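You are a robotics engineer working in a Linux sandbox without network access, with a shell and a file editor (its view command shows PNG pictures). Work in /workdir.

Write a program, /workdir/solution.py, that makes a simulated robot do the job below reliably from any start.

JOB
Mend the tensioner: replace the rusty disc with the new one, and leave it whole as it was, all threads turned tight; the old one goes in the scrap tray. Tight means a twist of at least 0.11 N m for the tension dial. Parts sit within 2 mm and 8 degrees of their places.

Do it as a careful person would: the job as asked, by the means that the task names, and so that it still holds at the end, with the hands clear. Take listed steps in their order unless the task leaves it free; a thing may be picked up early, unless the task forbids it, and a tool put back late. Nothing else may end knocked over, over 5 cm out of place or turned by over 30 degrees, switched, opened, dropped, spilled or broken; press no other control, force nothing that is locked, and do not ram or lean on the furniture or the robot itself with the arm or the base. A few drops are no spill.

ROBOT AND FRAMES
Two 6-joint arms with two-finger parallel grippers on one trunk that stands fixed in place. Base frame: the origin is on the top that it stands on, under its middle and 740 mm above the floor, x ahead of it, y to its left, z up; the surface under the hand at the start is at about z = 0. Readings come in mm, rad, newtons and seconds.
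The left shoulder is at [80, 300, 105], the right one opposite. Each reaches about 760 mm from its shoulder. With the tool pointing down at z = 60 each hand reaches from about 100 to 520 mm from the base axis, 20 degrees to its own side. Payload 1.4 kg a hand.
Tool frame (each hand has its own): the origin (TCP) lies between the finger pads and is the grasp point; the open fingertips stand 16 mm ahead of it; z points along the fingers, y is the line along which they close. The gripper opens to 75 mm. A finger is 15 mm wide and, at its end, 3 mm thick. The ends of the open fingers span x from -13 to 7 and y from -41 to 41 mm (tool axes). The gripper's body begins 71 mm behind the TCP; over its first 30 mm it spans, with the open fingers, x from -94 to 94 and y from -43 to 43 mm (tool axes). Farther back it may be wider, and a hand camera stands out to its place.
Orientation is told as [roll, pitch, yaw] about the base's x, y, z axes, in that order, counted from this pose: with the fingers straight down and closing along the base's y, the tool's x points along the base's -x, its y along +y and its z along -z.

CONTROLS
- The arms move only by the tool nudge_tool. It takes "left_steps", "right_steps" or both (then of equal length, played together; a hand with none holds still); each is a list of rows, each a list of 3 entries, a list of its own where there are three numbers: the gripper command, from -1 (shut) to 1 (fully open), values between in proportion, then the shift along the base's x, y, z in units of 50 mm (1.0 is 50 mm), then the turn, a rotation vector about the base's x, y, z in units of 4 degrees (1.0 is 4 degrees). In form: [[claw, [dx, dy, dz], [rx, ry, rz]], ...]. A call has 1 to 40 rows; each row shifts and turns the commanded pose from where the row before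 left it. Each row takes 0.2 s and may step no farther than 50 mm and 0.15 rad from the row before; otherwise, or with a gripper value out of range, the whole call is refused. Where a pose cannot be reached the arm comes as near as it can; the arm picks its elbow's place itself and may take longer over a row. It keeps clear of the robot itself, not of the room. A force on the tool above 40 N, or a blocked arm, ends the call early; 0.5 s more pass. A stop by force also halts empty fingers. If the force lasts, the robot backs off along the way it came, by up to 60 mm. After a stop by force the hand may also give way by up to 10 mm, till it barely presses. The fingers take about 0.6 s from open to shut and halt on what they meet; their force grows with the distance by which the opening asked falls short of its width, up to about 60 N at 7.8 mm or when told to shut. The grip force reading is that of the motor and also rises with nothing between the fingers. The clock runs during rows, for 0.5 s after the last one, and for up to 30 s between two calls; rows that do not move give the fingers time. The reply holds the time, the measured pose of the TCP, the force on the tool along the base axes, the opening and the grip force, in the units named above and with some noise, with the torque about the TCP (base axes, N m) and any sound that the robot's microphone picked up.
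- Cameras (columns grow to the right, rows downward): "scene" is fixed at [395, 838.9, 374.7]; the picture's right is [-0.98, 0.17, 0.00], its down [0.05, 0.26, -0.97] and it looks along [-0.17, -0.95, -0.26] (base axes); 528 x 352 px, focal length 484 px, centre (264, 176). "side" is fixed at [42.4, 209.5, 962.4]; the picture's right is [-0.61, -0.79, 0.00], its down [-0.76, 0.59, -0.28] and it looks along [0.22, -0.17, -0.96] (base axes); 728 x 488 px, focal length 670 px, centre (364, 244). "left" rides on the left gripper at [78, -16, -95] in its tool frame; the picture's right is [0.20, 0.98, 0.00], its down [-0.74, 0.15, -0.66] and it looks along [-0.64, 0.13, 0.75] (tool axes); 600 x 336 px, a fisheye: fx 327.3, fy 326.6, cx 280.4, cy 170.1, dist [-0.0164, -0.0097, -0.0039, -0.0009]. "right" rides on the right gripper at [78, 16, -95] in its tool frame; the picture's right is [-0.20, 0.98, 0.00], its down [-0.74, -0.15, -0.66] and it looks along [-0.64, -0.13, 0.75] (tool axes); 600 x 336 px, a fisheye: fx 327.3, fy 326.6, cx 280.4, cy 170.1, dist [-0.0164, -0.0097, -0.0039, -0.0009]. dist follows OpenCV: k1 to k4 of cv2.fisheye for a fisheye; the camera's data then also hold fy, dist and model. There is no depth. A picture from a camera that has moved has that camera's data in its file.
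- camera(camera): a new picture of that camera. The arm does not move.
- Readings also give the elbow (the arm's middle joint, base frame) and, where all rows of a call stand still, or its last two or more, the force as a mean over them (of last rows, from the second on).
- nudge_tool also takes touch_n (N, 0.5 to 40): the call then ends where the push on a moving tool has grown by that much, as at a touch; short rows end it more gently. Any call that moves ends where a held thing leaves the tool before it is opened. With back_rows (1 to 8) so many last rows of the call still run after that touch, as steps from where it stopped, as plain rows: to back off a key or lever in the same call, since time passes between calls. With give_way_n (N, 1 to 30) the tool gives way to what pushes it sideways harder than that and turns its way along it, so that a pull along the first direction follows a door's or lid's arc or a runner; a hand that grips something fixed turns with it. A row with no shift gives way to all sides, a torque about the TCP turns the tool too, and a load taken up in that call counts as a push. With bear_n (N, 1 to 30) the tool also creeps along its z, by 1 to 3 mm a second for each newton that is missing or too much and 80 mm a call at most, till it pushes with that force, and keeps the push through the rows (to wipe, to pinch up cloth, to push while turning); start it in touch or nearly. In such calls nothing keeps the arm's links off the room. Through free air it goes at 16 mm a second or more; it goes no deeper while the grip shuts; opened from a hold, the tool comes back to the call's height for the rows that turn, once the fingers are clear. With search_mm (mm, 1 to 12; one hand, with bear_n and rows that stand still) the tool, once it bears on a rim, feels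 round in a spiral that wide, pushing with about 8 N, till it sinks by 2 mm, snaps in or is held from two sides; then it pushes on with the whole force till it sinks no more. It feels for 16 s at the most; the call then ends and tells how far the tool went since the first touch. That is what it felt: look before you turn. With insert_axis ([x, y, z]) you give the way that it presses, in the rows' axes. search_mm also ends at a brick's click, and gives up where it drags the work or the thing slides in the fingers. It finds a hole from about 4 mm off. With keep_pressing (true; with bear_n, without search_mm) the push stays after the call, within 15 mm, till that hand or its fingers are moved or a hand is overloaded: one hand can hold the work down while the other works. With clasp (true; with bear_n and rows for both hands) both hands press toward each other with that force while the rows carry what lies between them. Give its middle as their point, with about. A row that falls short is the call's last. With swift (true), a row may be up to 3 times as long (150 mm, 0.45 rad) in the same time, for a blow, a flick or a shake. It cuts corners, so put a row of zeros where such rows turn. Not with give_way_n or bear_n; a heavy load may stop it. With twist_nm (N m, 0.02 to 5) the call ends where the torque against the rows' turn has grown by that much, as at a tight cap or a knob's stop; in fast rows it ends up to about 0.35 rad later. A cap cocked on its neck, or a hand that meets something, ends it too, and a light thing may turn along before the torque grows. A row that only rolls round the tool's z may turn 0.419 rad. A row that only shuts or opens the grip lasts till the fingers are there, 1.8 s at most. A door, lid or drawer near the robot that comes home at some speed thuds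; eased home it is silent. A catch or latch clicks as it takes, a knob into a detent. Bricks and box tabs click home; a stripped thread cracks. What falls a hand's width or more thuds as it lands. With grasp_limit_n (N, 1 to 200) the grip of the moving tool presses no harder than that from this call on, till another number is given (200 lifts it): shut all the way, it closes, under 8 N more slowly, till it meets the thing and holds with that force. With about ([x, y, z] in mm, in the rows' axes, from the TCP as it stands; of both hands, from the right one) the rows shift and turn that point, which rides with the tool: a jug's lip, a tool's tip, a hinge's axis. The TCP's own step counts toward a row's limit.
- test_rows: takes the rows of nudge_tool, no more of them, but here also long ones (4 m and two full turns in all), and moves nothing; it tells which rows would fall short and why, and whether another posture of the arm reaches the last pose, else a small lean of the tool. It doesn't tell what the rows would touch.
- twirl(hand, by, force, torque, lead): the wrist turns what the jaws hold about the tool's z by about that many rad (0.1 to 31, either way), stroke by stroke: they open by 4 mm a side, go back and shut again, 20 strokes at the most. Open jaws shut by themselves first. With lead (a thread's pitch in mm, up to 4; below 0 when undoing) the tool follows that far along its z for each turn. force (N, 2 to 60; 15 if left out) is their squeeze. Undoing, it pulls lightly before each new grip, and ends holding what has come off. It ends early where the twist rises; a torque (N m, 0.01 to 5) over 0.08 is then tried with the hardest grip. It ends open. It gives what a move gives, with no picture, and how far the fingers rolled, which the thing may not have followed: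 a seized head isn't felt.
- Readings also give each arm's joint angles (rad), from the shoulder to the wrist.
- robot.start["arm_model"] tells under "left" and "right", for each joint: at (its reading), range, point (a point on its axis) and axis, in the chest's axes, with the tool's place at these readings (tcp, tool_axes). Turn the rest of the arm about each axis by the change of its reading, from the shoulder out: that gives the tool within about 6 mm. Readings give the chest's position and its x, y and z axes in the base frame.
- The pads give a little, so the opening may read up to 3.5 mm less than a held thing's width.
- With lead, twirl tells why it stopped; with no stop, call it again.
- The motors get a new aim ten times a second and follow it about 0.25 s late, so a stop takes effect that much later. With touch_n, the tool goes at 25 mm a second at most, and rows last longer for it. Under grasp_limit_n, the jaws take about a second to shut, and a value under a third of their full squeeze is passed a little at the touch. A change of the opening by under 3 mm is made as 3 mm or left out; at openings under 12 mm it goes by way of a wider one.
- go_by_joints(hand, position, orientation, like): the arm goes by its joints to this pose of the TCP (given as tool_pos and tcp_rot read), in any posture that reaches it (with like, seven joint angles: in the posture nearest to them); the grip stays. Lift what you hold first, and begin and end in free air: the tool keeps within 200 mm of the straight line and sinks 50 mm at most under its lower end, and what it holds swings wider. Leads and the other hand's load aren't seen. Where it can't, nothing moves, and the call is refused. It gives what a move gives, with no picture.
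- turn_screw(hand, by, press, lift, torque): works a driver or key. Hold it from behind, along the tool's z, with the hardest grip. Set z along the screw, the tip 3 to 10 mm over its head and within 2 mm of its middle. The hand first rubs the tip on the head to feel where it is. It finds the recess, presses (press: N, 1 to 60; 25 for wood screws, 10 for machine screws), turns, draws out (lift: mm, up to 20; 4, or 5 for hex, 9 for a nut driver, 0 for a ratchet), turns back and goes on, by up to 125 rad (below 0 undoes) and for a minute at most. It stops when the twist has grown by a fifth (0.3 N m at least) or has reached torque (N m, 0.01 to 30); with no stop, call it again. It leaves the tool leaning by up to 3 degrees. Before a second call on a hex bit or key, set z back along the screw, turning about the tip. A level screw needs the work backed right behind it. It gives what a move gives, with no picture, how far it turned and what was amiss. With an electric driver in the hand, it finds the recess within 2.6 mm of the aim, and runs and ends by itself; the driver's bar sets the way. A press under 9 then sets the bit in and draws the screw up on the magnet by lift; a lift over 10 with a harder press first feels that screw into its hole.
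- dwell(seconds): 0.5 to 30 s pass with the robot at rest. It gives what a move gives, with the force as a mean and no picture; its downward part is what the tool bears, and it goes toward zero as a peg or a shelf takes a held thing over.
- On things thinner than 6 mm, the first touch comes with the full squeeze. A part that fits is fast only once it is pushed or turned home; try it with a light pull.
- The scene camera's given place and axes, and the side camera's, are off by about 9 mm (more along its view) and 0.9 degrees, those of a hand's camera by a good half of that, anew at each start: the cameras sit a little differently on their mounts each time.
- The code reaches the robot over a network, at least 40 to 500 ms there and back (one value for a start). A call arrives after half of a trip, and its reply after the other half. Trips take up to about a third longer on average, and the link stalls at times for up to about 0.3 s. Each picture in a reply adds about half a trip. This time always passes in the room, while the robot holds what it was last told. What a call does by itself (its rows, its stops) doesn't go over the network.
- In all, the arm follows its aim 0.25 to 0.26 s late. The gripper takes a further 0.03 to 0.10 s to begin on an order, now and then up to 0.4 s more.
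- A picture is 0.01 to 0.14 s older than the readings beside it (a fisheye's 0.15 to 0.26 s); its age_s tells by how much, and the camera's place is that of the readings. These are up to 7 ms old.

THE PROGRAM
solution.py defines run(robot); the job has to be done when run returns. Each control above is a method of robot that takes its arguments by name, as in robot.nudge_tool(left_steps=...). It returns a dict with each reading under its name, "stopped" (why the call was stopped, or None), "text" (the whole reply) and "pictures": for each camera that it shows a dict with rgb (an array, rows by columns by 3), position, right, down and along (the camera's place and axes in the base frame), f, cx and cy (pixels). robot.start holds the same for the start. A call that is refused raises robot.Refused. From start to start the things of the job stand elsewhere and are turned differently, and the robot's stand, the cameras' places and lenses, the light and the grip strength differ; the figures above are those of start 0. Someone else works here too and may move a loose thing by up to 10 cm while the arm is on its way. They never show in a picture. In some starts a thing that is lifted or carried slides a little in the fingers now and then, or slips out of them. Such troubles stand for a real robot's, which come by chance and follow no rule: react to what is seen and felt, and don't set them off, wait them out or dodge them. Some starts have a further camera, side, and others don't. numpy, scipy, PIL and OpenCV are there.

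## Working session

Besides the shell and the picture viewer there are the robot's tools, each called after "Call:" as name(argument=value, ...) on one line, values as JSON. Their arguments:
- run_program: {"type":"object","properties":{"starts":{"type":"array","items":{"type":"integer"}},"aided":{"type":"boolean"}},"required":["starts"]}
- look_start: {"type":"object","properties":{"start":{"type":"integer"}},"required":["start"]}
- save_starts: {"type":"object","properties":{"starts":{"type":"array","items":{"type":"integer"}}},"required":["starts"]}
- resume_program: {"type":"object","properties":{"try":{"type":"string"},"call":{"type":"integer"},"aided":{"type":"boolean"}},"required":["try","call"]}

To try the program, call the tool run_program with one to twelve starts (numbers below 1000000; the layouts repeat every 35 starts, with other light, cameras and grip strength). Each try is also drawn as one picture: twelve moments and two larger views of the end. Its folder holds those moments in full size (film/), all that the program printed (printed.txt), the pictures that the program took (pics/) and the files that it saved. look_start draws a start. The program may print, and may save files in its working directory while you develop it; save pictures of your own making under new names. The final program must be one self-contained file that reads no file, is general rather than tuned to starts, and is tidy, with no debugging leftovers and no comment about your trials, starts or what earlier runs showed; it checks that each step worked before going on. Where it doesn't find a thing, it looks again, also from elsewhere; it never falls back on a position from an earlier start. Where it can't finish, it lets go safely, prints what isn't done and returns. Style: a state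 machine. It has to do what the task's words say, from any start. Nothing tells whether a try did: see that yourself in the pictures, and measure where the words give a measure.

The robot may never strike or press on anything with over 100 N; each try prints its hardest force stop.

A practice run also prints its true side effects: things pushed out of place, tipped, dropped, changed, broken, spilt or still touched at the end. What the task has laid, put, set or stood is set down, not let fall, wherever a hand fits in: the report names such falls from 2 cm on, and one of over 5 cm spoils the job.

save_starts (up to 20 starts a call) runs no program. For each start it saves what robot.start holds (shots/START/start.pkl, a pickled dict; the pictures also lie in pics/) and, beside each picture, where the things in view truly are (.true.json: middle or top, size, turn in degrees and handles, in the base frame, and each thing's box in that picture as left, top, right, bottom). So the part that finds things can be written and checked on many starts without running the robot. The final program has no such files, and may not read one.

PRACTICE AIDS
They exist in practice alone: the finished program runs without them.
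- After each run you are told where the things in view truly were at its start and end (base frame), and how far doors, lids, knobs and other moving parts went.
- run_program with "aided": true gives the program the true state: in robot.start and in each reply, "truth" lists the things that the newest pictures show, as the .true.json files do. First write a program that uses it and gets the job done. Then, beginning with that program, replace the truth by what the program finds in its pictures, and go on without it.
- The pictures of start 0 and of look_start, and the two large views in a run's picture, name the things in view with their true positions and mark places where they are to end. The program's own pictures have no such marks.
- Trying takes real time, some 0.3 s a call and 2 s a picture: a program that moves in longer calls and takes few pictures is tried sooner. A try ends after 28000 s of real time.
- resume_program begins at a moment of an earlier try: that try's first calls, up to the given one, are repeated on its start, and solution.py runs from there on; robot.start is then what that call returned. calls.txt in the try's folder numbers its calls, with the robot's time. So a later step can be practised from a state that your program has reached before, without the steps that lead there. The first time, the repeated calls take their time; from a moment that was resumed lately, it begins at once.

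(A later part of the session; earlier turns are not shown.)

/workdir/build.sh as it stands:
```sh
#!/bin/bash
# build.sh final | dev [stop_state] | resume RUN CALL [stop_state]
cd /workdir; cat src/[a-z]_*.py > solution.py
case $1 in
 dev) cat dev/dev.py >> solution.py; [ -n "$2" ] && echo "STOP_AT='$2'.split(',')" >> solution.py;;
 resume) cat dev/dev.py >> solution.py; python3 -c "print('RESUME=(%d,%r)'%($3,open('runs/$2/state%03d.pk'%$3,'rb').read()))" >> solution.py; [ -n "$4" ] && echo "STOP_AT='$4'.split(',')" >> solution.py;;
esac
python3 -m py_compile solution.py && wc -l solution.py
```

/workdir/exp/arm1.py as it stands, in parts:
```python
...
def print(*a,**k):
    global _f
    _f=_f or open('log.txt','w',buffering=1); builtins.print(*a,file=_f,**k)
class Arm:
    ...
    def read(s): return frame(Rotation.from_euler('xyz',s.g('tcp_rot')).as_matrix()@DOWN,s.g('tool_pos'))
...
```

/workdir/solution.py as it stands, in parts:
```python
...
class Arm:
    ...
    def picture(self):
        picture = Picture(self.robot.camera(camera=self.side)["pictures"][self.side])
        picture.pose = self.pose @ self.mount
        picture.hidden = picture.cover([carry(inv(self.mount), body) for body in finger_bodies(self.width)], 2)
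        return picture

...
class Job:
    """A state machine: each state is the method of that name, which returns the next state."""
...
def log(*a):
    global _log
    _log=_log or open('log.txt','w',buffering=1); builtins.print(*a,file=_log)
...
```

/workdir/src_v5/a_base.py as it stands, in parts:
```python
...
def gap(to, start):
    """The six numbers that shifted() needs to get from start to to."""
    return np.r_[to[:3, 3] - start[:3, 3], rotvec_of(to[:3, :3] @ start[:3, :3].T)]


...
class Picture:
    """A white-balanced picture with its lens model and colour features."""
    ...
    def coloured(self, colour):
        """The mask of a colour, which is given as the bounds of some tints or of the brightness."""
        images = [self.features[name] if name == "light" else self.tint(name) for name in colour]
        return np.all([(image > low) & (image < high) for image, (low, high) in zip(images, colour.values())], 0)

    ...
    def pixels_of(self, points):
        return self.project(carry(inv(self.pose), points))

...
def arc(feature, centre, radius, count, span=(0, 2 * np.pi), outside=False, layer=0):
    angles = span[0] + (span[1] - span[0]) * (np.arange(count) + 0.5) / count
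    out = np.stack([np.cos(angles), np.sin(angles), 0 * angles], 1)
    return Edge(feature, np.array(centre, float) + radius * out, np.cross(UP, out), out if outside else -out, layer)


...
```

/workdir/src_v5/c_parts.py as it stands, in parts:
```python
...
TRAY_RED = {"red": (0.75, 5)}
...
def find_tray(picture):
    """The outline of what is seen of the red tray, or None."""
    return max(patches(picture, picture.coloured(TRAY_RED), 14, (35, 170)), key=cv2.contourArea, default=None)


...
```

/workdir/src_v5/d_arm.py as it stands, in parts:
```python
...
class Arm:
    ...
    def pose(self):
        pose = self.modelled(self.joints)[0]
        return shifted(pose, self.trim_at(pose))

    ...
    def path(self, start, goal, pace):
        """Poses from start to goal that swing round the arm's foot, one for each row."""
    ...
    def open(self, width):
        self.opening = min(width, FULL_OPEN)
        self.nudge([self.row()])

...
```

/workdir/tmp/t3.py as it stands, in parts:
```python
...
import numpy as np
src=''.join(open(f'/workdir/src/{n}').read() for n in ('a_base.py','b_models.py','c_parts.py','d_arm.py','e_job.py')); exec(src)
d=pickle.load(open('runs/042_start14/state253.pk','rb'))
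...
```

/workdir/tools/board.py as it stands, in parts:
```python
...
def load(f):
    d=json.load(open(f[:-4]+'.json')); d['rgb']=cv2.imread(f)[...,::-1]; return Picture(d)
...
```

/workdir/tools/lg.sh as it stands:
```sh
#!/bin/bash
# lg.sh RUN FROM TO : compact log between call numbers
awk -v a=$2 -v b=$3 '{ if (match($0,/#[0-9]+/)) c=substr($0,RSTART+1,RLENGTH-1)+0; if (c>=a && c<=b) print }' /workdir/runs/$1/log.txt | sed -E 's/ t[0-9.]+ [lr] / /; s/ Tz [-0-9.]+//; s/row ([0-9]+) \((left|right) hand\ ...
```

```bash
cd /workdir && sh tools/lg.sh 047_start81 188 232; cat src/c_parts.py
```

```text
 #188 n8 [365.4 -176.7 135.9] tilt [3.4 1.7] F [0.2, 0.1, -0.6] w 30.7 
== SCRAP at call 188 rusty disc
 #190 n11 [468. -353.5 152.1] tilt [12.8 -1.7] F [0.3, -0.5, -0.3] w 30.7 
 #191 look held 42/0.98 pt [0.64 -0.07 17. ]
== SCRAP at call 191 rusty disc
 #193 n4 [470.4 -343.9 144.1] tilt [16.6 -1. ] F [-0.2, 0.2, -0.3] w 30.7 
 #194 look held 43/1.00 pt [0.65 -0.05 17. ]
== SCRAP at call 194 rusty disc
 #196 n4 [467.2 -351.4 155.8] tilt [14.1 -1.4] F [-0.6, 0.7, -0.4] w 30.7 
 #197 look held 43/1.00 pt [0.67 -0.05 17. ]
 stance [573.36 -345.72 5.21] [0. 21.] ('postgap', np.float64(49.0))
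 #199 n8 [563.4 -346.7 68.1] tilt [18. -1.6] F [2.5, 0.4, 0.6] w 30.7 
 #200 look held 43/1.00 pt [0.59 -0.07 17. ]
 outside tray True 44 0.48
== SCRAP at call 200 rusty disc
 #202 n7 [485.1 -352.4 164.6] tilt [20.4 -2.1] F [-3.4, 0.9, -1.2] w 30.7 
 #203 look held 42/0.98 pt [0.6 -0.07 17. ]
 #205 n5 [443.8 -349.9 145.6] tilt [8.8 -0.5] F [-0.1, -0.4, 0.2] w 30.7 
 #206 look held 42/0.98 pt [0.55 -0.13 17. ]
== SCRAP at call 206 rusty disc
 #208 n5 [467.7 -327.5 152.8] tilt [13.7 -0.5] F [-0.7, -0.1, -0.1] w 30.7 
 #209 look held 43/1.00 pt [0.66 -0.04 17. ]
== SCRAP at call 209 rusty disc
 #211 n4 [469.6 -354.2 149. ] tilt [13.4 -1.4] F [-0.1, -0.1, -0.2] w 30.7 
 #212 look held 43/1.00 pt [0.64 -0.04 17. ]
== SCRAP at call 212 rusty disc
 #214 n4 [469.3 -344.1 144.7] tilt [16.2 -1.3] F [0.1, 0.1, -0.6] w 30.7 
 #215 look held 43/1.00 pt [0.65 -0.04 17. ]
== SCRAP at call 215 rusty disc
 #217 n4 [468.3 -350.2 156.2] tilt [14.7 -1.4] F [-0.2, -0.4, -0.4] w 30.7 
 #218 look held 43/1.00 pt [0.65 -0.05 17. ]
 stance [577.47 -350.33 5.21] [0. 21.] ('postgap', np.float64(54.0))
 #220 n8 [566.7 -352.5 61.6] tilt [17.7 -1.6] F [0.4, 1.7, 0.7] w 30.7 
 #221 look held 43/1.00 pt [0.61 -0.04 17. ]
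 outside tray True 39 0.41
== SCRAP at call 221 rusty disc
 #223 n7 [489.7 -352.7 174.4] tilt [21.5 -2.3] F [-2.3, 0.6, -2.5] w 30.7 
 #224 look held 43/1.00 pt [0.62 -0.04 17. ]
 stance [591.41 -354.42 5.23] [0. 24.] ('postgap', np.float64(64.0))
 #226 n8 [578.9 -353.6 87.2] tilt [22.2 -2. ] F [-0.1, 0.2, 0.5] w 30.7 right hand out of reach, approached as far as the arm can:row 6 (row 6: the arm can't take that pose from this posture; short by
 #227 look held 43/1.00 pt [0.61 -0.04 17. ]
 outside tray False 43 0.51
 #228 n6 [582.2 -353.8 25.3] tilt [22.6 -2.4] F [-0.9, 0.5, 0.4] w 30.7 
 #229 n10 [582.7 -354.2 25. ] tilt [22.6 -2.4] F [0.5, 0.7, 0.0] w 30.7 tn=3.0 STOP3 
 #230 n1 [583.2 -353.8 25. ] tilt [22.6 -2.4] F [-0.4, 0.0, 0.9] w 44.7 
 #231 n5 [583.2 -355.1 53.1] tilt [22.1 -2.4] F [3.1, -1.1, 1.0] w 44.7 
 stands [588.83 -354.92 9.18]
 #232 look
 missing rusty disc False 32 1.0
 outside tray False 48 0.77
== SEARCH at call 232 new disc
# ---------------------------------------------------------------- the parts

ORIGIN = np.zeros(3)
POST_TOP = 108.0
POST_WIDTH = 6.0
THREAD = 4.0         # how far the dial travels on its thread
REST_TOP = 8.0
TRAY_FLOOR = 4.0

# seat: height of the underside on the post; width: where the fingers take it; clear: how far above the
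# underside the fingertips stay; face: radius and height of a ring on it that shows its colour; lying: on its side.
Part = namedtuple("Part", "name seat height radius width clear edges face colour lying", defaults=[False])
Found = namedtuple("Found", "part place yaw share")
STANDING = [3, 3, 0.3, 0.01, 0.01, 0.3]   # how well the pose of a part on the table is known before its fit
TRAY_RED = {"red": (0.75, 5)}
STEEL = {"warm": (-0.2, 0.25), "green": (-0.1, 0.1)}


def hole(radius, z):
    return arc("any", [0, 0, z], radius, 12, outside=True)


def white_collar_edges(eye):
    return drum_outline("any", ORIGIN, 10.9, 0.2, 7.6, eye, 16) + [hole(3.3, 8.0)]


def spring_edges(eye):
    return drum_outline("yellow", ORIGIN, 6.0, 0.55, 14.95, eye, 10)


def black_collar_edges(eye):
    return drum_outline("dark", ORIGIN, 11.8, 0.1, 7.25, eye, 16)


def felt_edges(eye):
    return drum_outline("red", ORIGIN, 9.0, 0.3, 3.7, eye, 16)


def upper_disc_edges(eye):
    return drum_outline("any", ORIGIN, 16.1, 0.8, 1.8, eye, 22)


def lower_disc_edges(eye):
    return drum_outline("any", ORIGIN, 16.0, 7.25, 8.5, eye, 22) + [hole(3.2, 10.0)]


DISCS = [Part("lower disc", 46, 10, 16, 32, 3.0, lower_disc_edges, (11, 10), STEEL),
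         Part("upper disc", 56, 10, 16, 16, 5.3, upper_disc_edges, (13, 3), STEEL)]


def stack_of(colour):
    """What a post carries, from the bottom up."""
    return [
        Part("felt washer", 42, 4, 9, 18, 1.0, felt_edges, (6.5, 4), {"red": (0.6, 5)}),
        *DISCS,
        Part("release collar", 66, 8, 12, 24, 1.5, black_collar_edges, (8, 8), {**STEEL, "light": (0, 0.55)}),
        Part("tension spring", 74, 16, 6.5, 13, 3.0, spring_edges, (4, 10), {"yellow": (0.35, 3)}),
        Part("spring collar", 90, 8, 11, 22, 1.5, white_collar_edges, (7.5, 8), {**STEEL, "light": (0.45, 3)}),
        Part("tension dial", 98, 16, 16, 32, 3.0, lambda eye: dial_edges(colour, ORIGIN, 16.1, eye), (13.5, 16),
             DIAL_COLOURS[colour])]


def rusty(disc):
    return disc._replace(name="rusty disc", colour={"warm": (0.35, 3), "red": (0.2, 1)})


def on_its_side(part):
    """A cylindrical part as it looks and is taken when it lies with its axis along x."""
    pose = frame(turn([0, np.pi / 2, 0]), [-part.height / 2, 0, part.radius])
    rot, feature = pose[:3, :3], part.edges(UP)[0].feature

    def edges(eye):
        outline = drum_outline(feature, ORIGIN, part.radius - 0.2, 0.4, part.height - 0.4, carry(inv(pose), eye))
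        return [edge._replace(points=carry(pose, edge.points), along=edge.along @ rot.T, inward=edge.inward @ rot.T)
                for edge in outline]

    return part._replace(height=2 * part.radius, clear=part.radius - 5.5, edges=edges, face=(3, 1.7 * part.radius),
                         lying=True)


def postures(part):
    """The ways in which a part that fell may have come to rest; the flat ones land flat."""
    if "disc" in part.name:
        return [disc._replace(name=part.name, colour=part.colour) for disc in DISCS]
    upside_down = part._replace(edges=lambda eye: part.edges(eye)[:-1], face=(7, part.height))
    return [part] + [on_its_side(part)] * (part.height > 12) + [upside_down] * ("dial" in part.name)


def fit_part(picture, part, guess, sigma, moves=None, hidden=None):
    """The part's pose near guess, in the axes of picture.pose.

    sigma is for its place, its two tilts and its yaw; the fit begins at the best of the moves, if there are any.
    """
    camera = inv(picture.pose)
    hidden = picture.hidden if hidden is None else hidden
    if moves is not None:
        shift = best_shift(picture, part.edges(inv(camera @ guess)[:3, 3]), camera @ guess,
                           moves @ camera[:3, :3].T, cap=0.15, width=1.6)
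        guess = shifted(guess, shift @ camera[:3, :3])
    pixels_per_mm = picture.focal[0] / norm((camera @ guess)[:3, 3])
    fit = fit_edges(picture, part.edges, lambda x: camera @ shifted(guess, x), sigma, (3, 2, 2),
                    lambda pose: hidden, contrast=0.025, tolerance=max(0.8, 0.5 * pixels_per_mm))
    return fit._replace(pose=shifted(guess, fit.x))


def face_of(part, count):
    return arc("", [0, 0, part.face[1]], part.face[0], count).points


def is_missing(picture, part, place):
    """Whether the picture shows that the part is not at this place."""
    face = place + face_of(part, 32)
    face = face[picture.shows(face)]
    return len(face) > 5 and picture.has_colour(part.colour, face).mean() < 0.4


def find_part(picture, shapes, near, reach, taken=()):
    """The best fit of any of the shapes within reach of near and on its level, outside the circles that are taken."""
    def free(points):
        return np.all([apart(points, near) < 1.5 * reach + 5] + [apart(points, at) > size for at, size in taken], 0)

    found = []
    moves = grid((min(reach, 32), 1.5), (min(reach, 32), 1.5), (0, 1))
    for part, tile in product(shapes, near + grid((reach + 29, 60), (reach + 29, 60), (0, 1))):
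        likely = picture.has_colour(part.colour, (tile + moves)[:, None] + face_of(part, 8)).mean(1) > 0.6
        likely &= free(tile + moves)
        for yaw in np.arange(6 if part.lying else 1) * np.pi / 6 if likely.any() else ():
            fit = fit_part(picture, part, upright(tile, yaw), STANDING, moves[likely])
            enough = fit.hits > 0.45 * sum(len(edge.points) for edge in part.edges(99 * UP))
            if enough and fit.share > 0.62 and free(fit.pose[:3, 3]):
                found.append(Found(part, fit.pose[:3, 3], bearing(fit.pose[:3, 0]), fit.share))
    return max(found, key=lambda item: item.share, default=None)


def follow_part(picture, part, place, yaw):
    """A better place for a part that was seen at this one; only its edges count, as shadows change its colour."""
    fit = fit_part(picture, part, upright(place, yaw), STANDING, grid((7.5, 1.5), (7.5, 1.5), (0, 1)))
    return at_height(fit.pose[:3, 3], place[2]) if fit.share > 0.6 else place


def patches(picture, mask, z, sides):
    """Outlines, on the level z, of the patches of a mask whose two sides lie within these bounds."""
    outlines = [cv2.convexHull(picture.on_level(blob, z)[:, :2].astype(np.float32))
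                for blob in picture.blobs(mask, 150)]
    return [outline for outline in outlines if all(sides[0] < side < sides[1] for side in cv2.minAreaRect(outline)[1])]


def middle_of(outline, z):
    return at_height(cv2.minAreaRect(outline)[0], z)


def depth_in(outline, point):
    return cv2.pointPolygonTest(outline, (float(point[0]), float(point[1])), True)


def find_tray(picture):
    """The outline of what is seen of the red tray, or None."""
    return max(patches(picture, picture.coloured(TRAY_RED), 14, (35, 170)), key=cv2.contourArea, default=None)


def is_outside_tray(picture, spot):
    """Whether the picture shows that the tray's floor does not lie around a spot."""
    ring = np.vstack([arc("", spot, radius, 24).points for radius in (22, 30)])
    ring = ring[picture.shows(ring)]
    return len(ring) > 8 and picture.has_colour(TRAY_RED, ring).mean() < 0.5


def find_rest(picture):
    """The outline of what is seen of the wooden rest, or None."""
    warm, red = picture.tint("warm"), picture.tint("red")
    wood = (warm > 0.3) & (warm < 0.85) & (red > 0.3 * warm) & (red < 0.65 * warm)
    return max(patches(picture, wood, REST_TOP, (40, 100)), key=cv2.contourArea, default=None)


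def is_bare(picture, spot, radius):
    """Whether the picture shows nothing but the plain table around a spot."""
    points = spot + grid((radius, 1.5), (radius, 1.5), (0, 1))
    points = points[apart(points, spot) < radius]
    seen = picture.shows(points)
    pixels = picture.pixels_of(points[seen])
    smooth = cv2.GaussianBlur(picture.features["light"], (0, 0), 1.2)
    marked = np.hypot(*np.gradient(smooth)) > 0.03
    marked |= (abs(picture.tint("warm")) > 0.25) | (smooth < 0.4)
    return seen.mean() > 0.5 and (picture.sample(marked.astype(np.uint8), pixels) > 0).sum() < 6
```

```bash
cd /workdir && python3 tools/mp.py tmp/b.png 3 1 runs/047_start81/191.pkl runs/047_start81/197.pkl runs/047_start81/200.pkl runs/047_start81/221.pkl runs/047_start81/227.pkl runs/047_start81/232.pkl; cat tools/mp.py; cat src/a_base.py | sed -n 1,200p
```

```text
import sys, cv2, numpy as np, pickle
out=sys.argv[1]; cols=int(sys.argv[2]); sc=float(sys.argv[3]); fs=sys.argv[4:]
ims=[]
for f in fs:
    d=pickle.load(open(f,'rb')); im=list(d['pictures'].values())[0]['rgb'][...,::-1]
    cv2.imwrite(f[:-4]+'.png',im)
    im=cv2.resize(im,None,fx=sc,fy=sc,interpolation=cv2.INTER_CUBIC if sc>1 else cv2.INTER_AREA)
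    im=(255*(im/255.)**0.7).astype(np.uint8)
    cv2.putText(im,f.split('/')[-1][:-4],(5,15),0,0.5,(0,255,255),1); ims.append(im)
h=max(i.shape[0] for i in ims); w=max(i.shape[1] for i in ims)
ims=[cv2.copyMakeBorder(i,0,h-i.shape[0],0,w-i.shape[1],0) for i in ims]
while len(ims)%cols: ims.append(np.zeros_like(ims[0]))
cv2.imwrite(out,np.vstack([np.hstack(ims[r*cols:(r+1)*cols]) for r in range(len(ims)//cols)]))
"""Mend the needle tensioner: strip the post that carries the rusty disc, scrap that disc,
put the new one in its place, build the stack up again and turn the dial tight.

Lengths are in mm and angles in rad. The arm's readings are some millimetres and degrees off,
so every fine step is steered by the hand camera, which fits edge models of the tensioner,
of the fingers and of the parts to its pictures.
"""
from collections import Counter, namedtuple
from enum import Enum, auto
from itertools import islice, product

import cv2
import numpy as np
from numpy.linalg import inv, norm
from scipy import ndimage
from scipy.spatial.transform import Rotation

# ---------------------------------------------------------------- geometry

DOWN = np.diag([-1.0, 1.0, -1.0])
UP = np.array([0.0, 0.0, 1.0])


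def frame(rot, pos):
    out = np.eye(4)
    out[:3, :3], out[:3, 3] = rot, pos
    return out


def carry(pose, points):
    return np.asarray(points, float) @ pose[:3, :3].T + pose[:3, 3]


def turn(rotvec):
    return cv2.Rodrigues(np.array(rotvec, float))[0]


def rotvec_of(rot):
    return Rotation.from_matrix(rot).as_rotvec()


def nearest_rotation(matrix):
    left, _, right = np.linalg.svd(np.array(matrix, float))
    return left @ right


def upright(pos, yaw=0.0):
    return frame(turn([0, 0, yaw]), pos)


def tool_down(pos, yaw, lean=0.0, point=(0, 0, 0)):
    """A tool pose with the fingers down and this point of the tool at pos; lean swings the tips off the camera."""
    rot = turn([0, 0, yaw]) @ turn([0, -lean, 0]) @ DOWN
    return frame(rot, pos - rot @ point)


def shifted(pose, by):
    """The pose moved by by[:3] and turned about its own origin by by[3:], both in the outer axes."""
    by = np.r_[by, np.zeros(6 - len(by))]
    return frame(turn(by[3:]) @ pose[:3, :3], pose[:3, 3] + by[:3])


def gap(to, start):
    """The six numbers that shifted() needs to get from start to to."""
    return np.r_[to[:3, 3] - start[:3, 3], rotvec_of(to[:3, :3] @ start[:3, :3].T)]


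def heading(angle):
    return np.array([np.cos(angle), np.sin(angle), 0.0])


def bearing(vector):
    return np.arctan2(vector[1], vector[0])


def apart(points, other):
    """Level distance between points."""
    return norm((np.asarray(points) - other)[..., :2], axis=-1)


def wrapped(angle, period=2 * np.pi):
    return (angle + period / 2) % period - period / 2


def at_height(point, z):
    return np.array([point[0], point[1], z], float)


# ---------------------------------------------------------------- pictures

class Picture:
    """A white-balanced picture with its lens model and colour features."""

    def __init__(self, data):
        self.focal = np.array([data["f"], data.get("fy", data["f"])], float)
        self.centre = np.array([data["cx"], data["cy"]], float) - 0.5
        self.dist = data.get("dist") if data.get("model") == "fisheye" else None
        self.pose = frame(nearest_rotation(np.transpose([data["right"], data["down"], data["along"]])),
                          data["position"])
        raw = np.asarray(data["rgb"], np.float32)[..., :3]
        self.shape = raw.shape[:2]
        self.hidden = np.zeros(self.shape, np.uint8)
        pixels = raw[::3, ::3].reshape(-1, 3)
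        light = pixels.sum(1)
        pixels = pixels[light >= np.median(light)]
        self.rgb = cv2.GaussianBlur(raw / np.maximum(np.median(pixels, 0), 1), (0, 0), 0.7)
        r, g, b = cv2.split(self.rgb)
        light = (r + g + b) / 3
        self.features = {"blue": b - 1.2 * r, "warm": r - b, "yellow": (r + g) / 2 - b, "green": g - (r + b) / 2,
                         "red": r - g, "light": light, "dark": -light}

    def tint(self, feature):
        """A colour feature, made independent of the brightness."""
        return self.features[feature] / (self.features["light"] + 0.05)

    def coloured(self, colour):
        """The mask of a colour, which is given as the bounds of some tints or of the brightness."""
        images = [self.features[name] if name == "light" else self.tint(name) for name in colour]
        return np.all([(image > low) & (image < high) for image, (low, high) in zip(images, colour.values())], 0)

    def project(self, points):
        """Pixels of points given in the camera's axes."""
        points = np.asarray(points, float)
        if self.dist is None:
            return points[..., :2] / np.maximum(points[..., 2:], 1e-3) * self.focal + self.centre
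        radius = np.maximum(np.hypot(points[..., 0], points[..., 1]), 1e-9)
        angle = np.minimum(np.arctan2(radius, points[..., 2]), 1.35)
        return points[..., :2] * (angle * self._bend(angle) / radius)[..., None] * self.focal + self.centre

    def _bend(self, angle):
        square, k = angle * angle, self.dist
        return 1 + square * (k[0] + square * (k[1] + square * (k[2] + square * k[3])))

    def rays(self, pixels):
        """Unit rays, in the camera's axes, through pixels."""
        flat = (np.asarray(pixels, float) - self.centre) / self.focal
        radius = np.maximum(norm(flat, axis=-1), 1e-9)
        angle = np.arctan(radius)
        if self.dist is not None:
            angle = radius
            for _ in range(8):
                angle = radius / self._bend(np.minimum(angle, 1.35))
        return np.concatenate([flat * (np.sin(angle) / radius)[..., None], np.cos(angle)[..., None]], -1)

    def pixels_of(self, points):
        return self.project(carry(inv(self.pose), points))

    def on_level(self, pixels, z):
        """Where the rays through pixels meet the level plane at height z."""
        rays = self.rays(pixels) @ self.pose[:3, :3].T
        return self.pose[:3, 3] + rays * ((z - self.pose[2, 3]) / np.minimum(rays[..., 2], -1e-3))[..., None]

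    def inside(self, pixels, margin=0):
        return ((pixels >= margin) & (pixels <= np.array(self.shape[::-1]) - 1 - margin)).all(-1)

    def sample(self, image, pixels, outside=0.0):
        return ndimage.map_coordinates(image, [pixels[..., 1], pixels[..., 0]], order=1, cval=outside,
                                       output=np.float32)

    def shows(self, points):
        pixels = self.pixels_of(points)
        return self.inside(pixels, 2) & (self.sample(self.hidden, pixels) == 0)

    def has_colour(self, colour, points):
        """Which of the points are seen in this colour."""
        return self.shows(points) & (self.sample(self.coloured(colour).astype(np.uint8), self.pixels_of(points)) > 0.5)

    def blobs(self, mask, least):
        """The pixels of each patch of the mask that is not hidden and has at least so many."""
        count, labels, stats, _ = cv2.connectedComponentsWithStats((mask & (self.hidden == 0)).astype(np.uint8))
        return [np.argwhere(labels == i)[:, ::-1] for i in range(1, count) if stats[i, cv2.CC_STAT_AREA] >= least]

    def cover(self, bodies, margin):
        """A mask of what convex bodies, given as points in the camera's axes, hide."""
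        mask = np.zeros(self.shape, np.uint8)
        for body in bodies:
            cv2.fillConvexPoly(mask, cv2.convexHull(self.project(body).round().astype(np.int32)), 1)
        return cv2.dilate(mask, cv2.getStructuringElement(cv2.MORPH_ELLIPSE, (2 * margin + 1,) * 2))

    def slopes(self, feature, pixels, normals, reach):
        """How steeply a feature falls along each normal, in half pixels from -reach to reach."""
        steps = np.arange(-reach - 1, reach + 1.01, 0.5)
        points = pixels[:, None] + steps[None, :, None] * normals[:, None]
        sideways = (normals[:, ::-1] * [-1, 1])[:, None]
        images = cv2.split(self.rgb) if feature == "any" else [self.features[feature]]
        values = np.array([sum(self.sample(image, points + side * sideways) for side in (-1, 0, 1)) / 3
                           for image in images])
        falls = values[..., :-4] - values[..., 4:]
        return np.sqrt((falls ** 2).mean(0)) if feature == "any" else falls[0]

    def steps(self, feature, pixels, normals, reach):
        """Offset and strength of the steepest fall of a feature along each normal."""
        falls = self.slopes(feature, pixels, normals, reach + 0.5)
        before, peak, after = falls[:, :-2], falls[:, 1:-1], falls[:, 2:]
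        offsets = np.linspace(-reach, reach, peak.shape[1])
        peaks = np.where((peak >= before) & (peak >= after), peak, 0)
        pick = np.arange(len(pixels)), np.argmax(peaks * (1 - 0.4 * (offsets / reach) ** 2), 1)
        bend = np.minimum(before[pick] - 2 * peak[pick] + after[pick], -1e-9)
        return offsets[pick[1]] + 0.25 * np.clip((before[pick] - after[pick]) / bend, -1, 1), peaks[pick]
```

View /workdir/tmp/b.png

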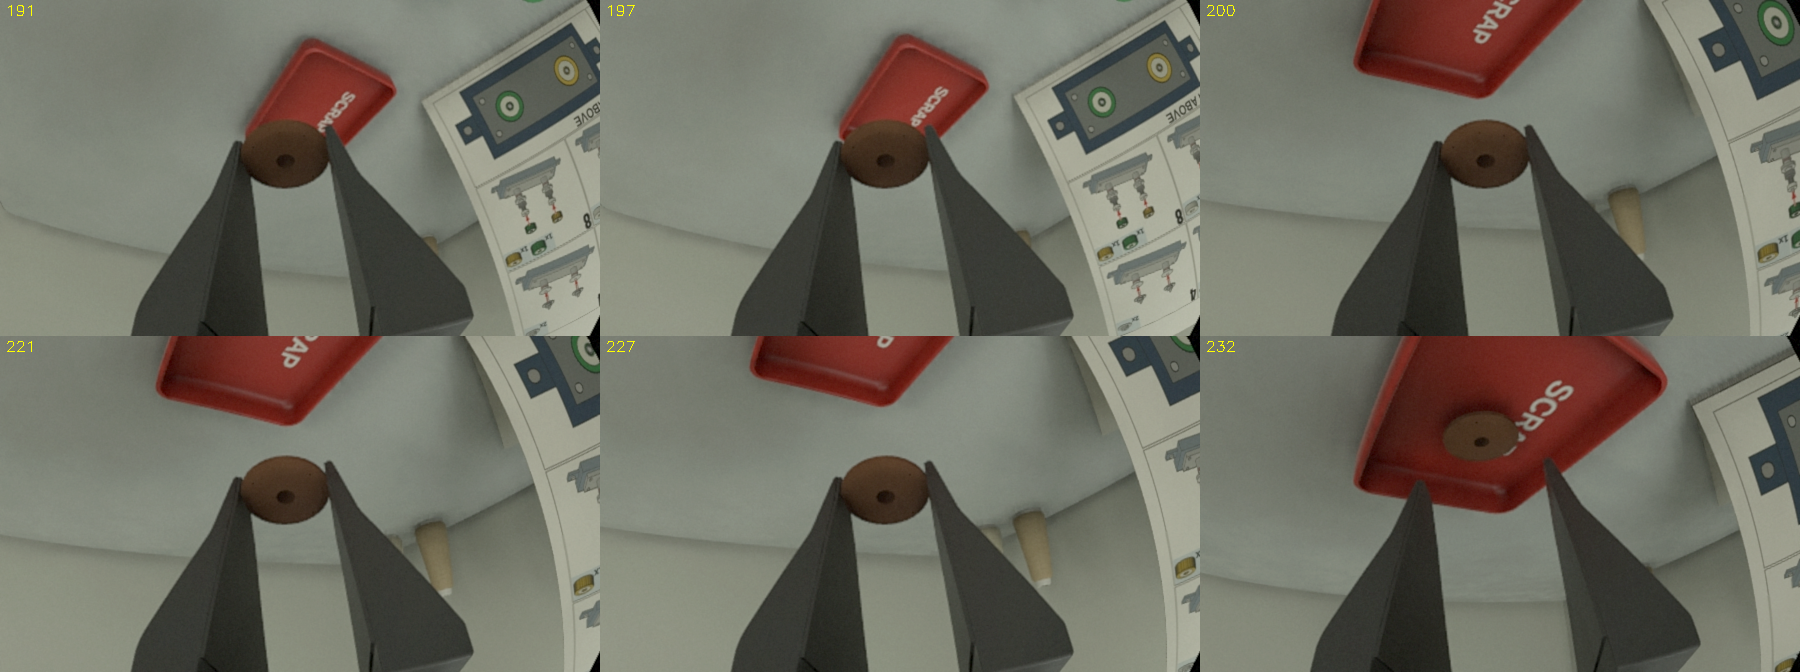

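```bash
cd /workdir && cat > tmp/ov.py <<'E'
import sys,pickle,cv2,numpy as np
sys.path.insert(0,'/workdir')
src=''.join(open(f'/workdir/src/{n}').read() for n in ('a_base.py','b_models.py','c_parts.py','d_arm.py','e_job.py'))
exec(src)
ims=[]
for n,spot in ((191,None),(194,None),(197,(573.36,-345.72,5.2)),(200,(573.36,-345.72,5.2)),(203,None),(206,None),(209,None),(221,(577.47,-350.33,5.2)),(224,(591.4,-354.4,5.2))):
    d=pickle.load(open(f'/workdir/runs/047_start81/{n}.pkl','rb'))
    data=list(d['pictures'].values())[0]; p=Picture(data); p.pose=d['cam']
    im=np.ascontiguousarray(data['rgb'][...,::-1]); im=(255*(im/255.)**0.7).astype(np.uint8)
    t=find_tray(p)
    tr=[x for x in d['truth'] if 'tray' in x['name']]
    print(n,t is not None and cv2.minAreaRect(t),tr and {k:v for k,v in tr[0].items() if k!='name'})
    if spot:
        for q in p.pixels_of(np.vstack([arc("",np.array(spot),r,24).points for r in (22,30)])): cv2.circle(im,tuple(int(v) for v in q),2,(255,255,0),-1)
    m=p.coloured(TRAY_RED); im[m&(np.indices(m.shape).sum(0)%4==0)]=(0,255,0)
    cv2.putText(im,str(n),(5,15),0,0.5,(0,255,255),1); ims.append(im)
cv2.imwrite('/workdir/tmp/b.png',np.vstack([np.hstack(ims[i:i+3]) for i in (0,3,6)]))
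E
python3 tmp/ov.py; grep "tensioner \[" runs/047_start81/log.txt
```

```text
191 ((575.8443603515625, -347.8358154296875), (94.95462799072266, 114.87757110595703), 44.306480407714844) []
194 ((579.2218627929688, -349.6863708496094), (95.56414794921875, 127.10530853271484), 44.79784393310547) []
197 ((580.187744140625, -352.8993225097656), (95.22087097167969, 126.74332427978516), 44.36503601074219) []
200 ((542.4515991210938, -347.80841064453125), (74.71136474609375, 66.75682067871094), 49.036529541015625) []
203 ((804.4514770507812, -376.87078857421875), (57.747581481933594, 87.36255645751953), 36.68397521972656) []
206 ((555.5646362304688, -329.4666748046875), (95.64043426513672, 63.87834930419922), 44.02077865600586) []
209 ((580.1981811523438, -349.69036865234375), (94.58551788330078, 127.53601837158203), 44.77904510498047) []
221 ((548.77685546875, -352.51336669921875), (84.3110580444336, 46.80963897705078), 70.51887512207031) []
224 ((591.4085083007812, -354.4220275878906), (97.75055694580078, 130.52972412109375), 44.4123420715332) []
    tensioner [ 396.42 -206.81    0.  ] -45.381498135460966 yellow 46 lean 0.06 rest ((242.6104736328125, -104.63847351074219), (74.65135192871094, 72.47002410888672), 74.68336486816406) tray ((578.718994140625, -349.376953125), (96.71728515625, 131.3206024169922), 44.930728912353516)
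```

View /workdir/tmp/b.png

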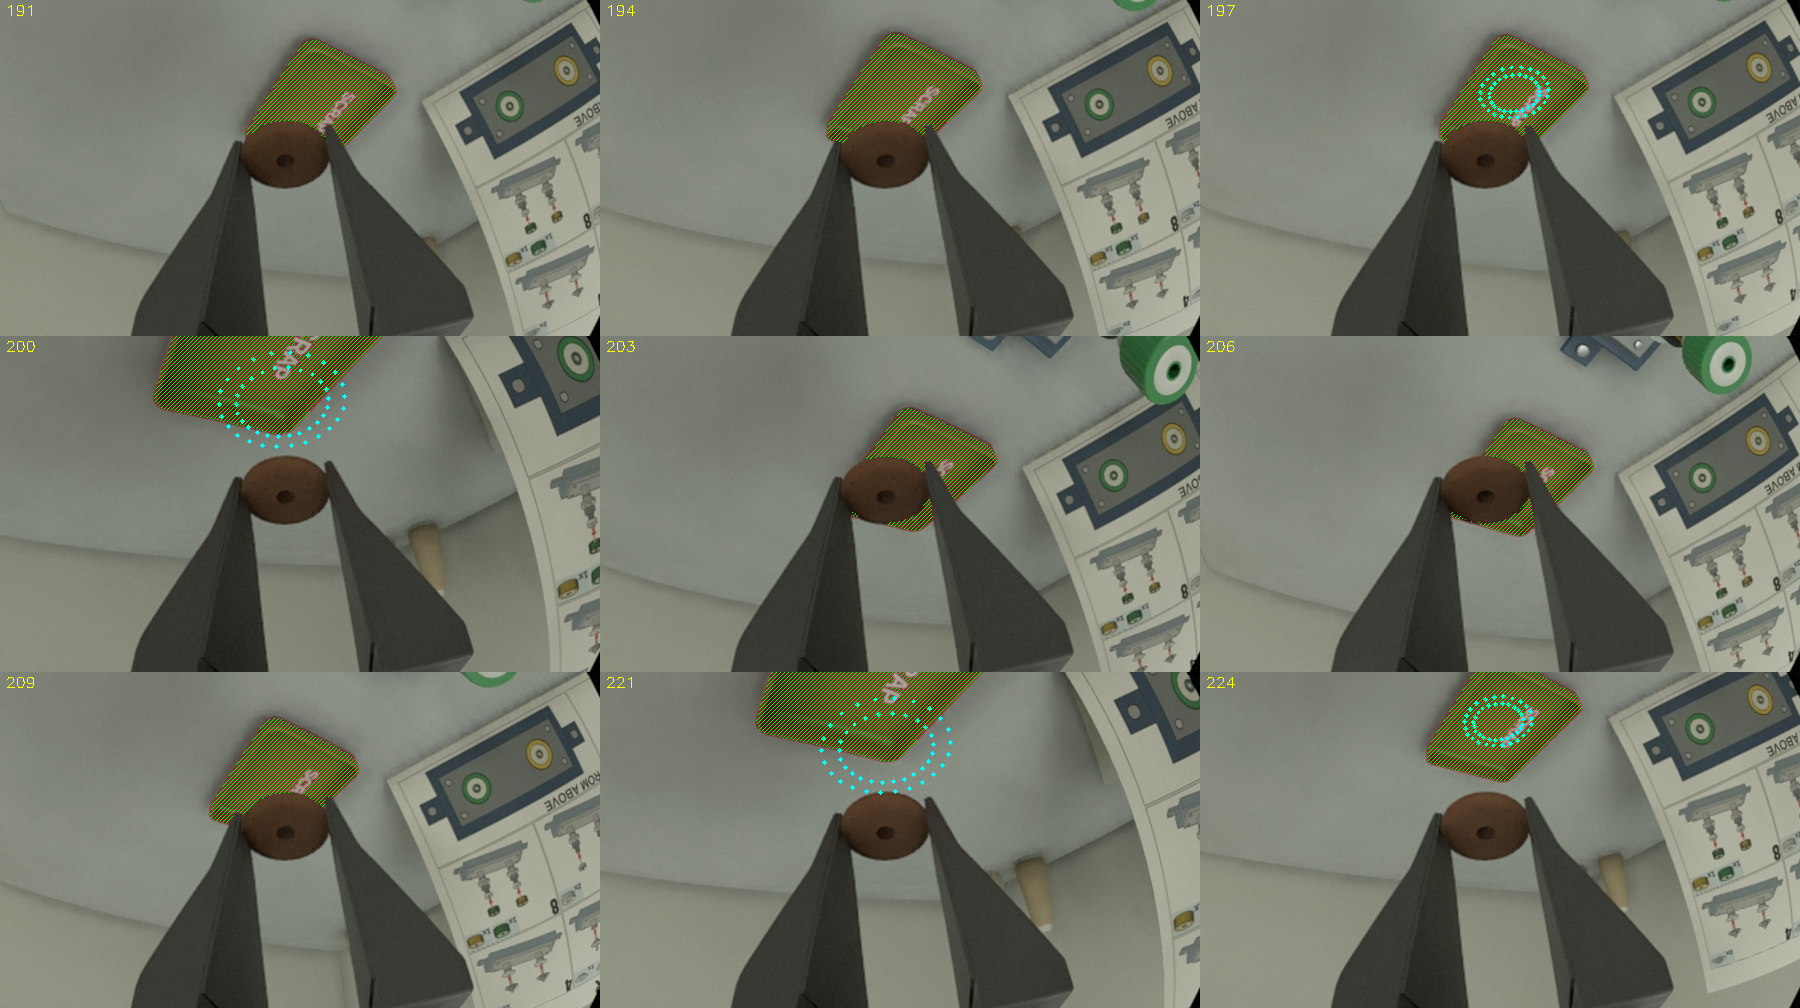

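```bash
cd /workdir && cat > tmp/ov2.py <<'E'
import sys,pickle,cv2,numpy as np,glob
src=''.join(open(f'/workdir/src/{n}').read() for n in ('a_base.py','b_models.py','c_parts.py','d_arm.py','e_job.py'))
exec(src)
np.set_printoptions(precision=1,suppress=True,linewidth=200)
for n in (191,194,197,200,203,206,209,212,215,218,221,224,227,232):
    d=pickle.load(open(f'/workdir/runs/047_start81/{n}.pkl','rb'))
    data=list(d['pictures'].values())[0]; p=Picture(data)
    g=gap(d['cam'],p.pose)
    print(n,'assumed-given',g[:3],np.degrees(g[3:]),'age',data.get('age_s'),'joints',np.degrees(d['joints']), 'given pos',p.pose[:3,3])
E
python3 tmp/ov2.py; sed -n 198,206p runs/047_start81/calls.txt | cut -c1-300; ls runs/047_start81/pics | sed -n 60,90p
```

```text
191 assumed-given [  3.9   6.7 -16.3] [-0.3 -5.2 -2.3] age 0.229 joints [-8.1 37.6 48.1 86.6 89.8 -4.3] given pos [ 377.7 -337.6  232. ]
194 assumed-given [  4.8   7.4 -14.9] [-0.  -5.3 -2.2] age 0.218 joints [-7.1 32.  59.3 77.2 88.9 -5.1] given pos [ 374.3 -332.   216.7]
197 assumed-given [  5.    7.3 -15.8] [-0.2 -5.3 -2.3] age 0.245 joints [-8.  35.7 50.5 84.9 89.4 -4.7] given pos [ 374.1 -337.2  233.3]
200 assumed-given [  6.    6.6 -12.4] [-0.  -5.8 -2.3] age 0.246 joints [-6.  60.6 26.6 79.7 89.6 -2.6] given pos [ 465.2 -331.4  135.7]
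203 assumed-given [ 5.1  7.1 -9.8] [-0.  -5.8 -2.3] age 0.247 joints [-7.8 32.9 53.7 77.8 89.1 -4.7] given pos [ 385.4 -337.6  225.3]
206 assumed-given [  2.3   7.8 -18.3] [-0.4 -5.2 -2.3] age 0.215 joints [-8.3 34.9 54.1 87.6 89.2 -5.1] given pos [ 359.7 -337.4  234. ]
209 assumed-given [  4.2   8.4 -16.1] [ 0.1 -5.3 -2.3] age 0.221 joints [-4.8 35.3 51.8 84.4 89.3 -4.8] given pos [ 374.8 -319.6  231.3]
212 assumed-given [  3.7   7.  -16.1] [-0.2 -5.3 -2.3] age 0.24 joints [-8.3 37.  49.9 84.8 89.4 -4.7] given pos [ 378.7 -339.3  227.9]
215 assumed-given [  4.8   7.4 -15.1] [ 0.  -5.3 -2.3] age 0.23 joints [-7.  32.1 58.9 77.8 89.2 -4.9] given pos [ 373.7 -331.7  218. ]
218 assumed-given [  4.8   7.4 -15.8] [-0.2 -5.3 -2.3] age 0.229 joints [-7.8 35.1 51.4 83.9 89.3 -4.5] given pos [ 374.7 -336.1  232.7]
221 assumed-given [  5.2   7.  -12.2] [ 0.  -5.5 -2.3] age 0.227 joints [-6.6 64.6 20.3 82.4 89.5 -2.9] given pos [ 469.7 -337.3  129.5]
224 assumed-given [  5.2   6.7 -10.1] [-0.  -5.6 -2.3] age 0.238 joints [-7.8 33.6 50.4 79.2 89.2 -4.3] given pos [ 388.9 -336.7  233.4]
227 assumed-given [  6.1   6.2 -13.3] [ 0.5 -4.5 -2.3] age 0.231 joints [-6.6 64.8 14.4 83.1 89.3 -2.7] given pos [ 476.6 -337.   148.2]
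232 assumed-given [  6.9   6.3 -11.9] [ 0.2 -5.3 -2.2] age 0.229 joints [-6.6 59.2 33.7 69.6 89.8 -2.9] given pos [ 480.3 -338.3  112.7]
198 332.3 s test_rows
199 334.7 s nudge_tool
200 334.9 s camera
201 335.4 s test_rows
202 337.6 s nudge_tool
203 337.9 s camera
204 338.3 s test_rows
205 340.2 s nudge_tool
206 340.5 s camera
141_right.png
143_right.json
143_right.png
145_right.json
145_right.png
148_right.json
148_right.png
150_right.json
150_right.png
152_right.json
152_right.png
161_right.json
161_right.png
164_right.json
164_right.png
166_right.json
166_right.png
168_right.json
168_right.png
170_right.json
170_right.png
172_right.json
172_right.png
175_right.json
175_right.png
177_right.json
177_right.png
179_right.json
179_right.png
183_right.json
183_right.png
```

```bash
cd /workdir && ls runs/047_start81 | grep -v -E "pkl|pk$|png" ; grep -n "#20[0-6]" runs/047_start81/log.txt | cut -c1-200; cat runs/047_start81/pics/203_right.json 2>/dev/null | head -c 900; echo; cat runs/047_start81/pics/200_right.json | head -c 900; echo; ls runs/047_start81/pics | grep -E "^(19|20|21|22)"
```

```text
calls.txt
film
log.txt
pics
printed.txt
solution.py
239:    #200 look held 43/1.00 pt [ 0.59 -0.07 17.  ]
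242:  #202 t337.6 r n7 [ 485.1 -352.4  164.6] tilt [20.4 -2.1] F [-3.4, 0.9, -1.2] Tz 0.02 w 30.7 
243:    #203 look held 42/0.98 pt [ 0.6  -0.07 17.  ]
244:  #205 t340.2 r n5 [ 443.8 -349.9  145.6] tilt [ 8.8 -0.5] F [-0.1, -0.4, 0.2] Tz 0.0 w 30.7 
245:    #206 look held 42/0.98 pt [ 0.55 -0.13 17.  ]

{"position": [290.1, -209.8, 199.3], "right": [-0.2078, 0.9781, -0.0055], "down": [0.7596, 0.1649, 0.6292], "along": [0.6163, 0.1266, -0.7773], "f": 327.3, "cx": 280.4, "cy": 170.1, "fy": 326.6, "dist": [-0.0164, -0.0097, -0.0039, -0.0009], "model": "fisheye", "age_s": 0.238}
191_right.json
191_right.png
193_right.json
193_right.png
195_right.json
195_right.png
197_right.json
197_right.png
200_right.json
200_right.png
204_right.json
204_right.png
209_right.json
209_right.png
212_right.json
212_right.png
214_right.json
214_right.png
216_right.json
216_right.png
218_right.json
218_right.png
220_right.json
220_right.png
224_right.json
224_right.png
228_right.json
228_right.png
```

```bash
cd /workdir && ./build.sh resume 047_start81 200 && cat >> solution.py <<'E'
def _look(s,at_tensioner=False):
    for i in range(4):
        p=s.arm.picture(); c=s.robot.last_cam
        log('   pic',_calls[0],c.get('time'),c.get('right_tool_pos'),c.get('right_tcp_rot'),c.get('right_joint angles'),find_tray(p) is not None and cv2.minAreaRect(find_tray(p)))
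    log(s.arm.reply['text'])
    r=s.robot.dwell(seconds=1.0); log(r['text'])
    p=s.arm.picture()
    raise SystemExit
Job.look=_look
_run=run
def run(robot):
    try: _run(robot)
    except SystemExit: pass
E
```

```text
1730 solution.py
```

Call:
resume_program(try="047_start81", call=200, aided=true)

```text
start 81: the program ran to its end; ended at 342 s after 8 calls; force stops 0; side effects: tension worn is still touched; picture: runs/048_start81/film.png
truly, at the start (base frame, mm): 
truly, at the end (base frame, mm):
```

```bash
cd /workdir && ls runs | tail -3 && cat runs/048_start81/log.txt | cut -c1-900; ls runs/048_start81
```

```text
046_start91
047_start81
048_start81
== SCRAP at call 200 rusty disc
  #202 t337.6 r n7 [ 485.7 -352.1  164.7] tilt [20.6 -2.2] F [-3.5, -0.2, -1.9] Tz -0.01 w 30.7 
   pic 203 None None None None ((812.8135986328125, -380.2890930175781), (67.52657318115234, 87.26254272460938), 32.180389404296875)
   pic 204 None None None None ((680.2482299804688, -329.5913391113281), (169.07574462890625, 90.1691665649414), 33.657958984375)
   pic 205 None None None None ((656.8214721679688, -350.98675537109375), (126.2001724243164, 143.66281127929688), 47.397743225097656)
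   pic 206 None None None None ((626.6285400390625, -357.0357360839844), (110.5964126586914, 150.3160858154297), 46.654911041259766)
time: 337.6
left_tool_pos: [388.1, 219.8, 124.1]
left_tcp_rot: [-0.002, 0.021, 0.0]
left_wrist_force: [0.0, 0.2, 0.5]
left_mean force: [0.13, 0.02, 0.11]
left_wrist_torque: [0.03, 0.0, -0.02]
left_grip_width: 75.0
left_grip_force: 0.1
left_joint angles: [0.209, 0.447, 0.0, 1.285, 1.431, 1.566, 0.209]
left_elbow: [191.1, 272.1, 343.1]
right_tool_pos: [483.2, -359.1, 157.7]
right_tcp_rot: [-0.01, -0.276, -0.05]
right_wrist_force: [-3.5, -0.2, -1.9]
right_mean force: [-0.64, 0.09, -0.62]
right_wrist_torque: [0.01, 0.01, -0.01]
right_grip_width: 30.7
right_grip_force: 24.3
right_joint angles: [-0.134, 0.572, 0.0, 0.941, 1.353, 1.559, -0.082]
right_elbow: [220.9, -321.8, 327.1]
right joints allow a turn about the tool's z of: [2.094, -1.92]
chest position: [0.1, -0.1, 104.9]
chest axes: [[1.0, 0.0, 0.0], [0.0, 1.0, 0.0], [0.0, 0.0, 1.0]]
time: 341.0
left_tool_pos: [388.1, 219.8, 124.1]
left_tcp_rot: [-0.002, 0.021, 0.0]
left_wrist_force: [0.5, -0.5, 0.0]
left_mean force: [0.21, -0.1, 0.05]
left_wrist_torque: [0.0, -0.01, 0.0]
left_grip_width: 75.0
left_grip_force: 0.1
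left_joint angles: [0.209, 0.447, 0.0, 1.285, 1.431, 1.566, 0.209]
left_elbow: [191.1, 272.1, 343.1]
right_tool_pos: [481.5, -358.9, 155.7]
right_tcp_rot: [-0.009, -0.26, -0.051]
right_wrist_force: [-2.5, 0.0, -0.9]
right_mean force: [-2.53, 0.54, -1.64]
right_wrist_torque: [0.01, 0.0, 0.0]
right_grip_width: 30.7
right_grip_force: 24.4
right_joint angles: [-0.136, 0.581, 0.0, 0.934, 1.367, 1.559, -0.082]
right_elbow: [223.8, -321.9, 325.9]
chest position: [0.1, -0.1, 104.9]
chest axes: [[1.0, 0.0, 0.0], [0.0, 1.0, 0.0], [0.0, 0.0, 1.0]]
203.pkl
204.pkl
205.pkl
206.pkl
208.pkl
calls.txt
film
film.png
log.txt
pics
printed.txt
solution.py
state200.pk
```

```bash
cd /workdir && python3 - <<'E'
import pickle,numpy as np
for n in (203,204,205,206,208):
    d=pickle.load(open(f'runs/048_start81/{n}.pkl','rb')); p=list(d['pictures'].values())[0]
    print(n,p['position'],p['along'],p['age_s'],np.degrees(np.arctan2(np.hypot(*p['along'][:2]),-p['along'][2])).round(1))
E
cat runs/048_start81/calls.txt | tail -9; python3 tools/mp.py tmp/b.png 3 1 runs/048_start81/20[3-8].pkl
```

```text
203 [ 385.5 -337.3  224.8] [ 0.8081 -0.182  -0.5604] 0.247 55.9
204 [ 383.2 -336.8  226.3] [ 0.8018 -0.181  -0.5694] 0.236 55.3
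205 [ 383.  -336.8  226.4] [ 0.8013 -0.1809 -0.5702] 0.228 55.2
206 [ 383.  -336.8  226.4] [ 0.801  -0.1809 -0.5706] 0.243 55.2
208 [ 384.2 -337.1  227.6] [ 0.8056 -0.1817 -0.564 ] 0.219 55.7
200 334.9 s camera
201 335.4 s test_rows
202 337.6 s nudge_tool
203 337.9 s camera
204 338.2 s camera
205 338.7 s camera
206 339.1 s camera
207 341.0 s dwell
208 341.3 s camera
```

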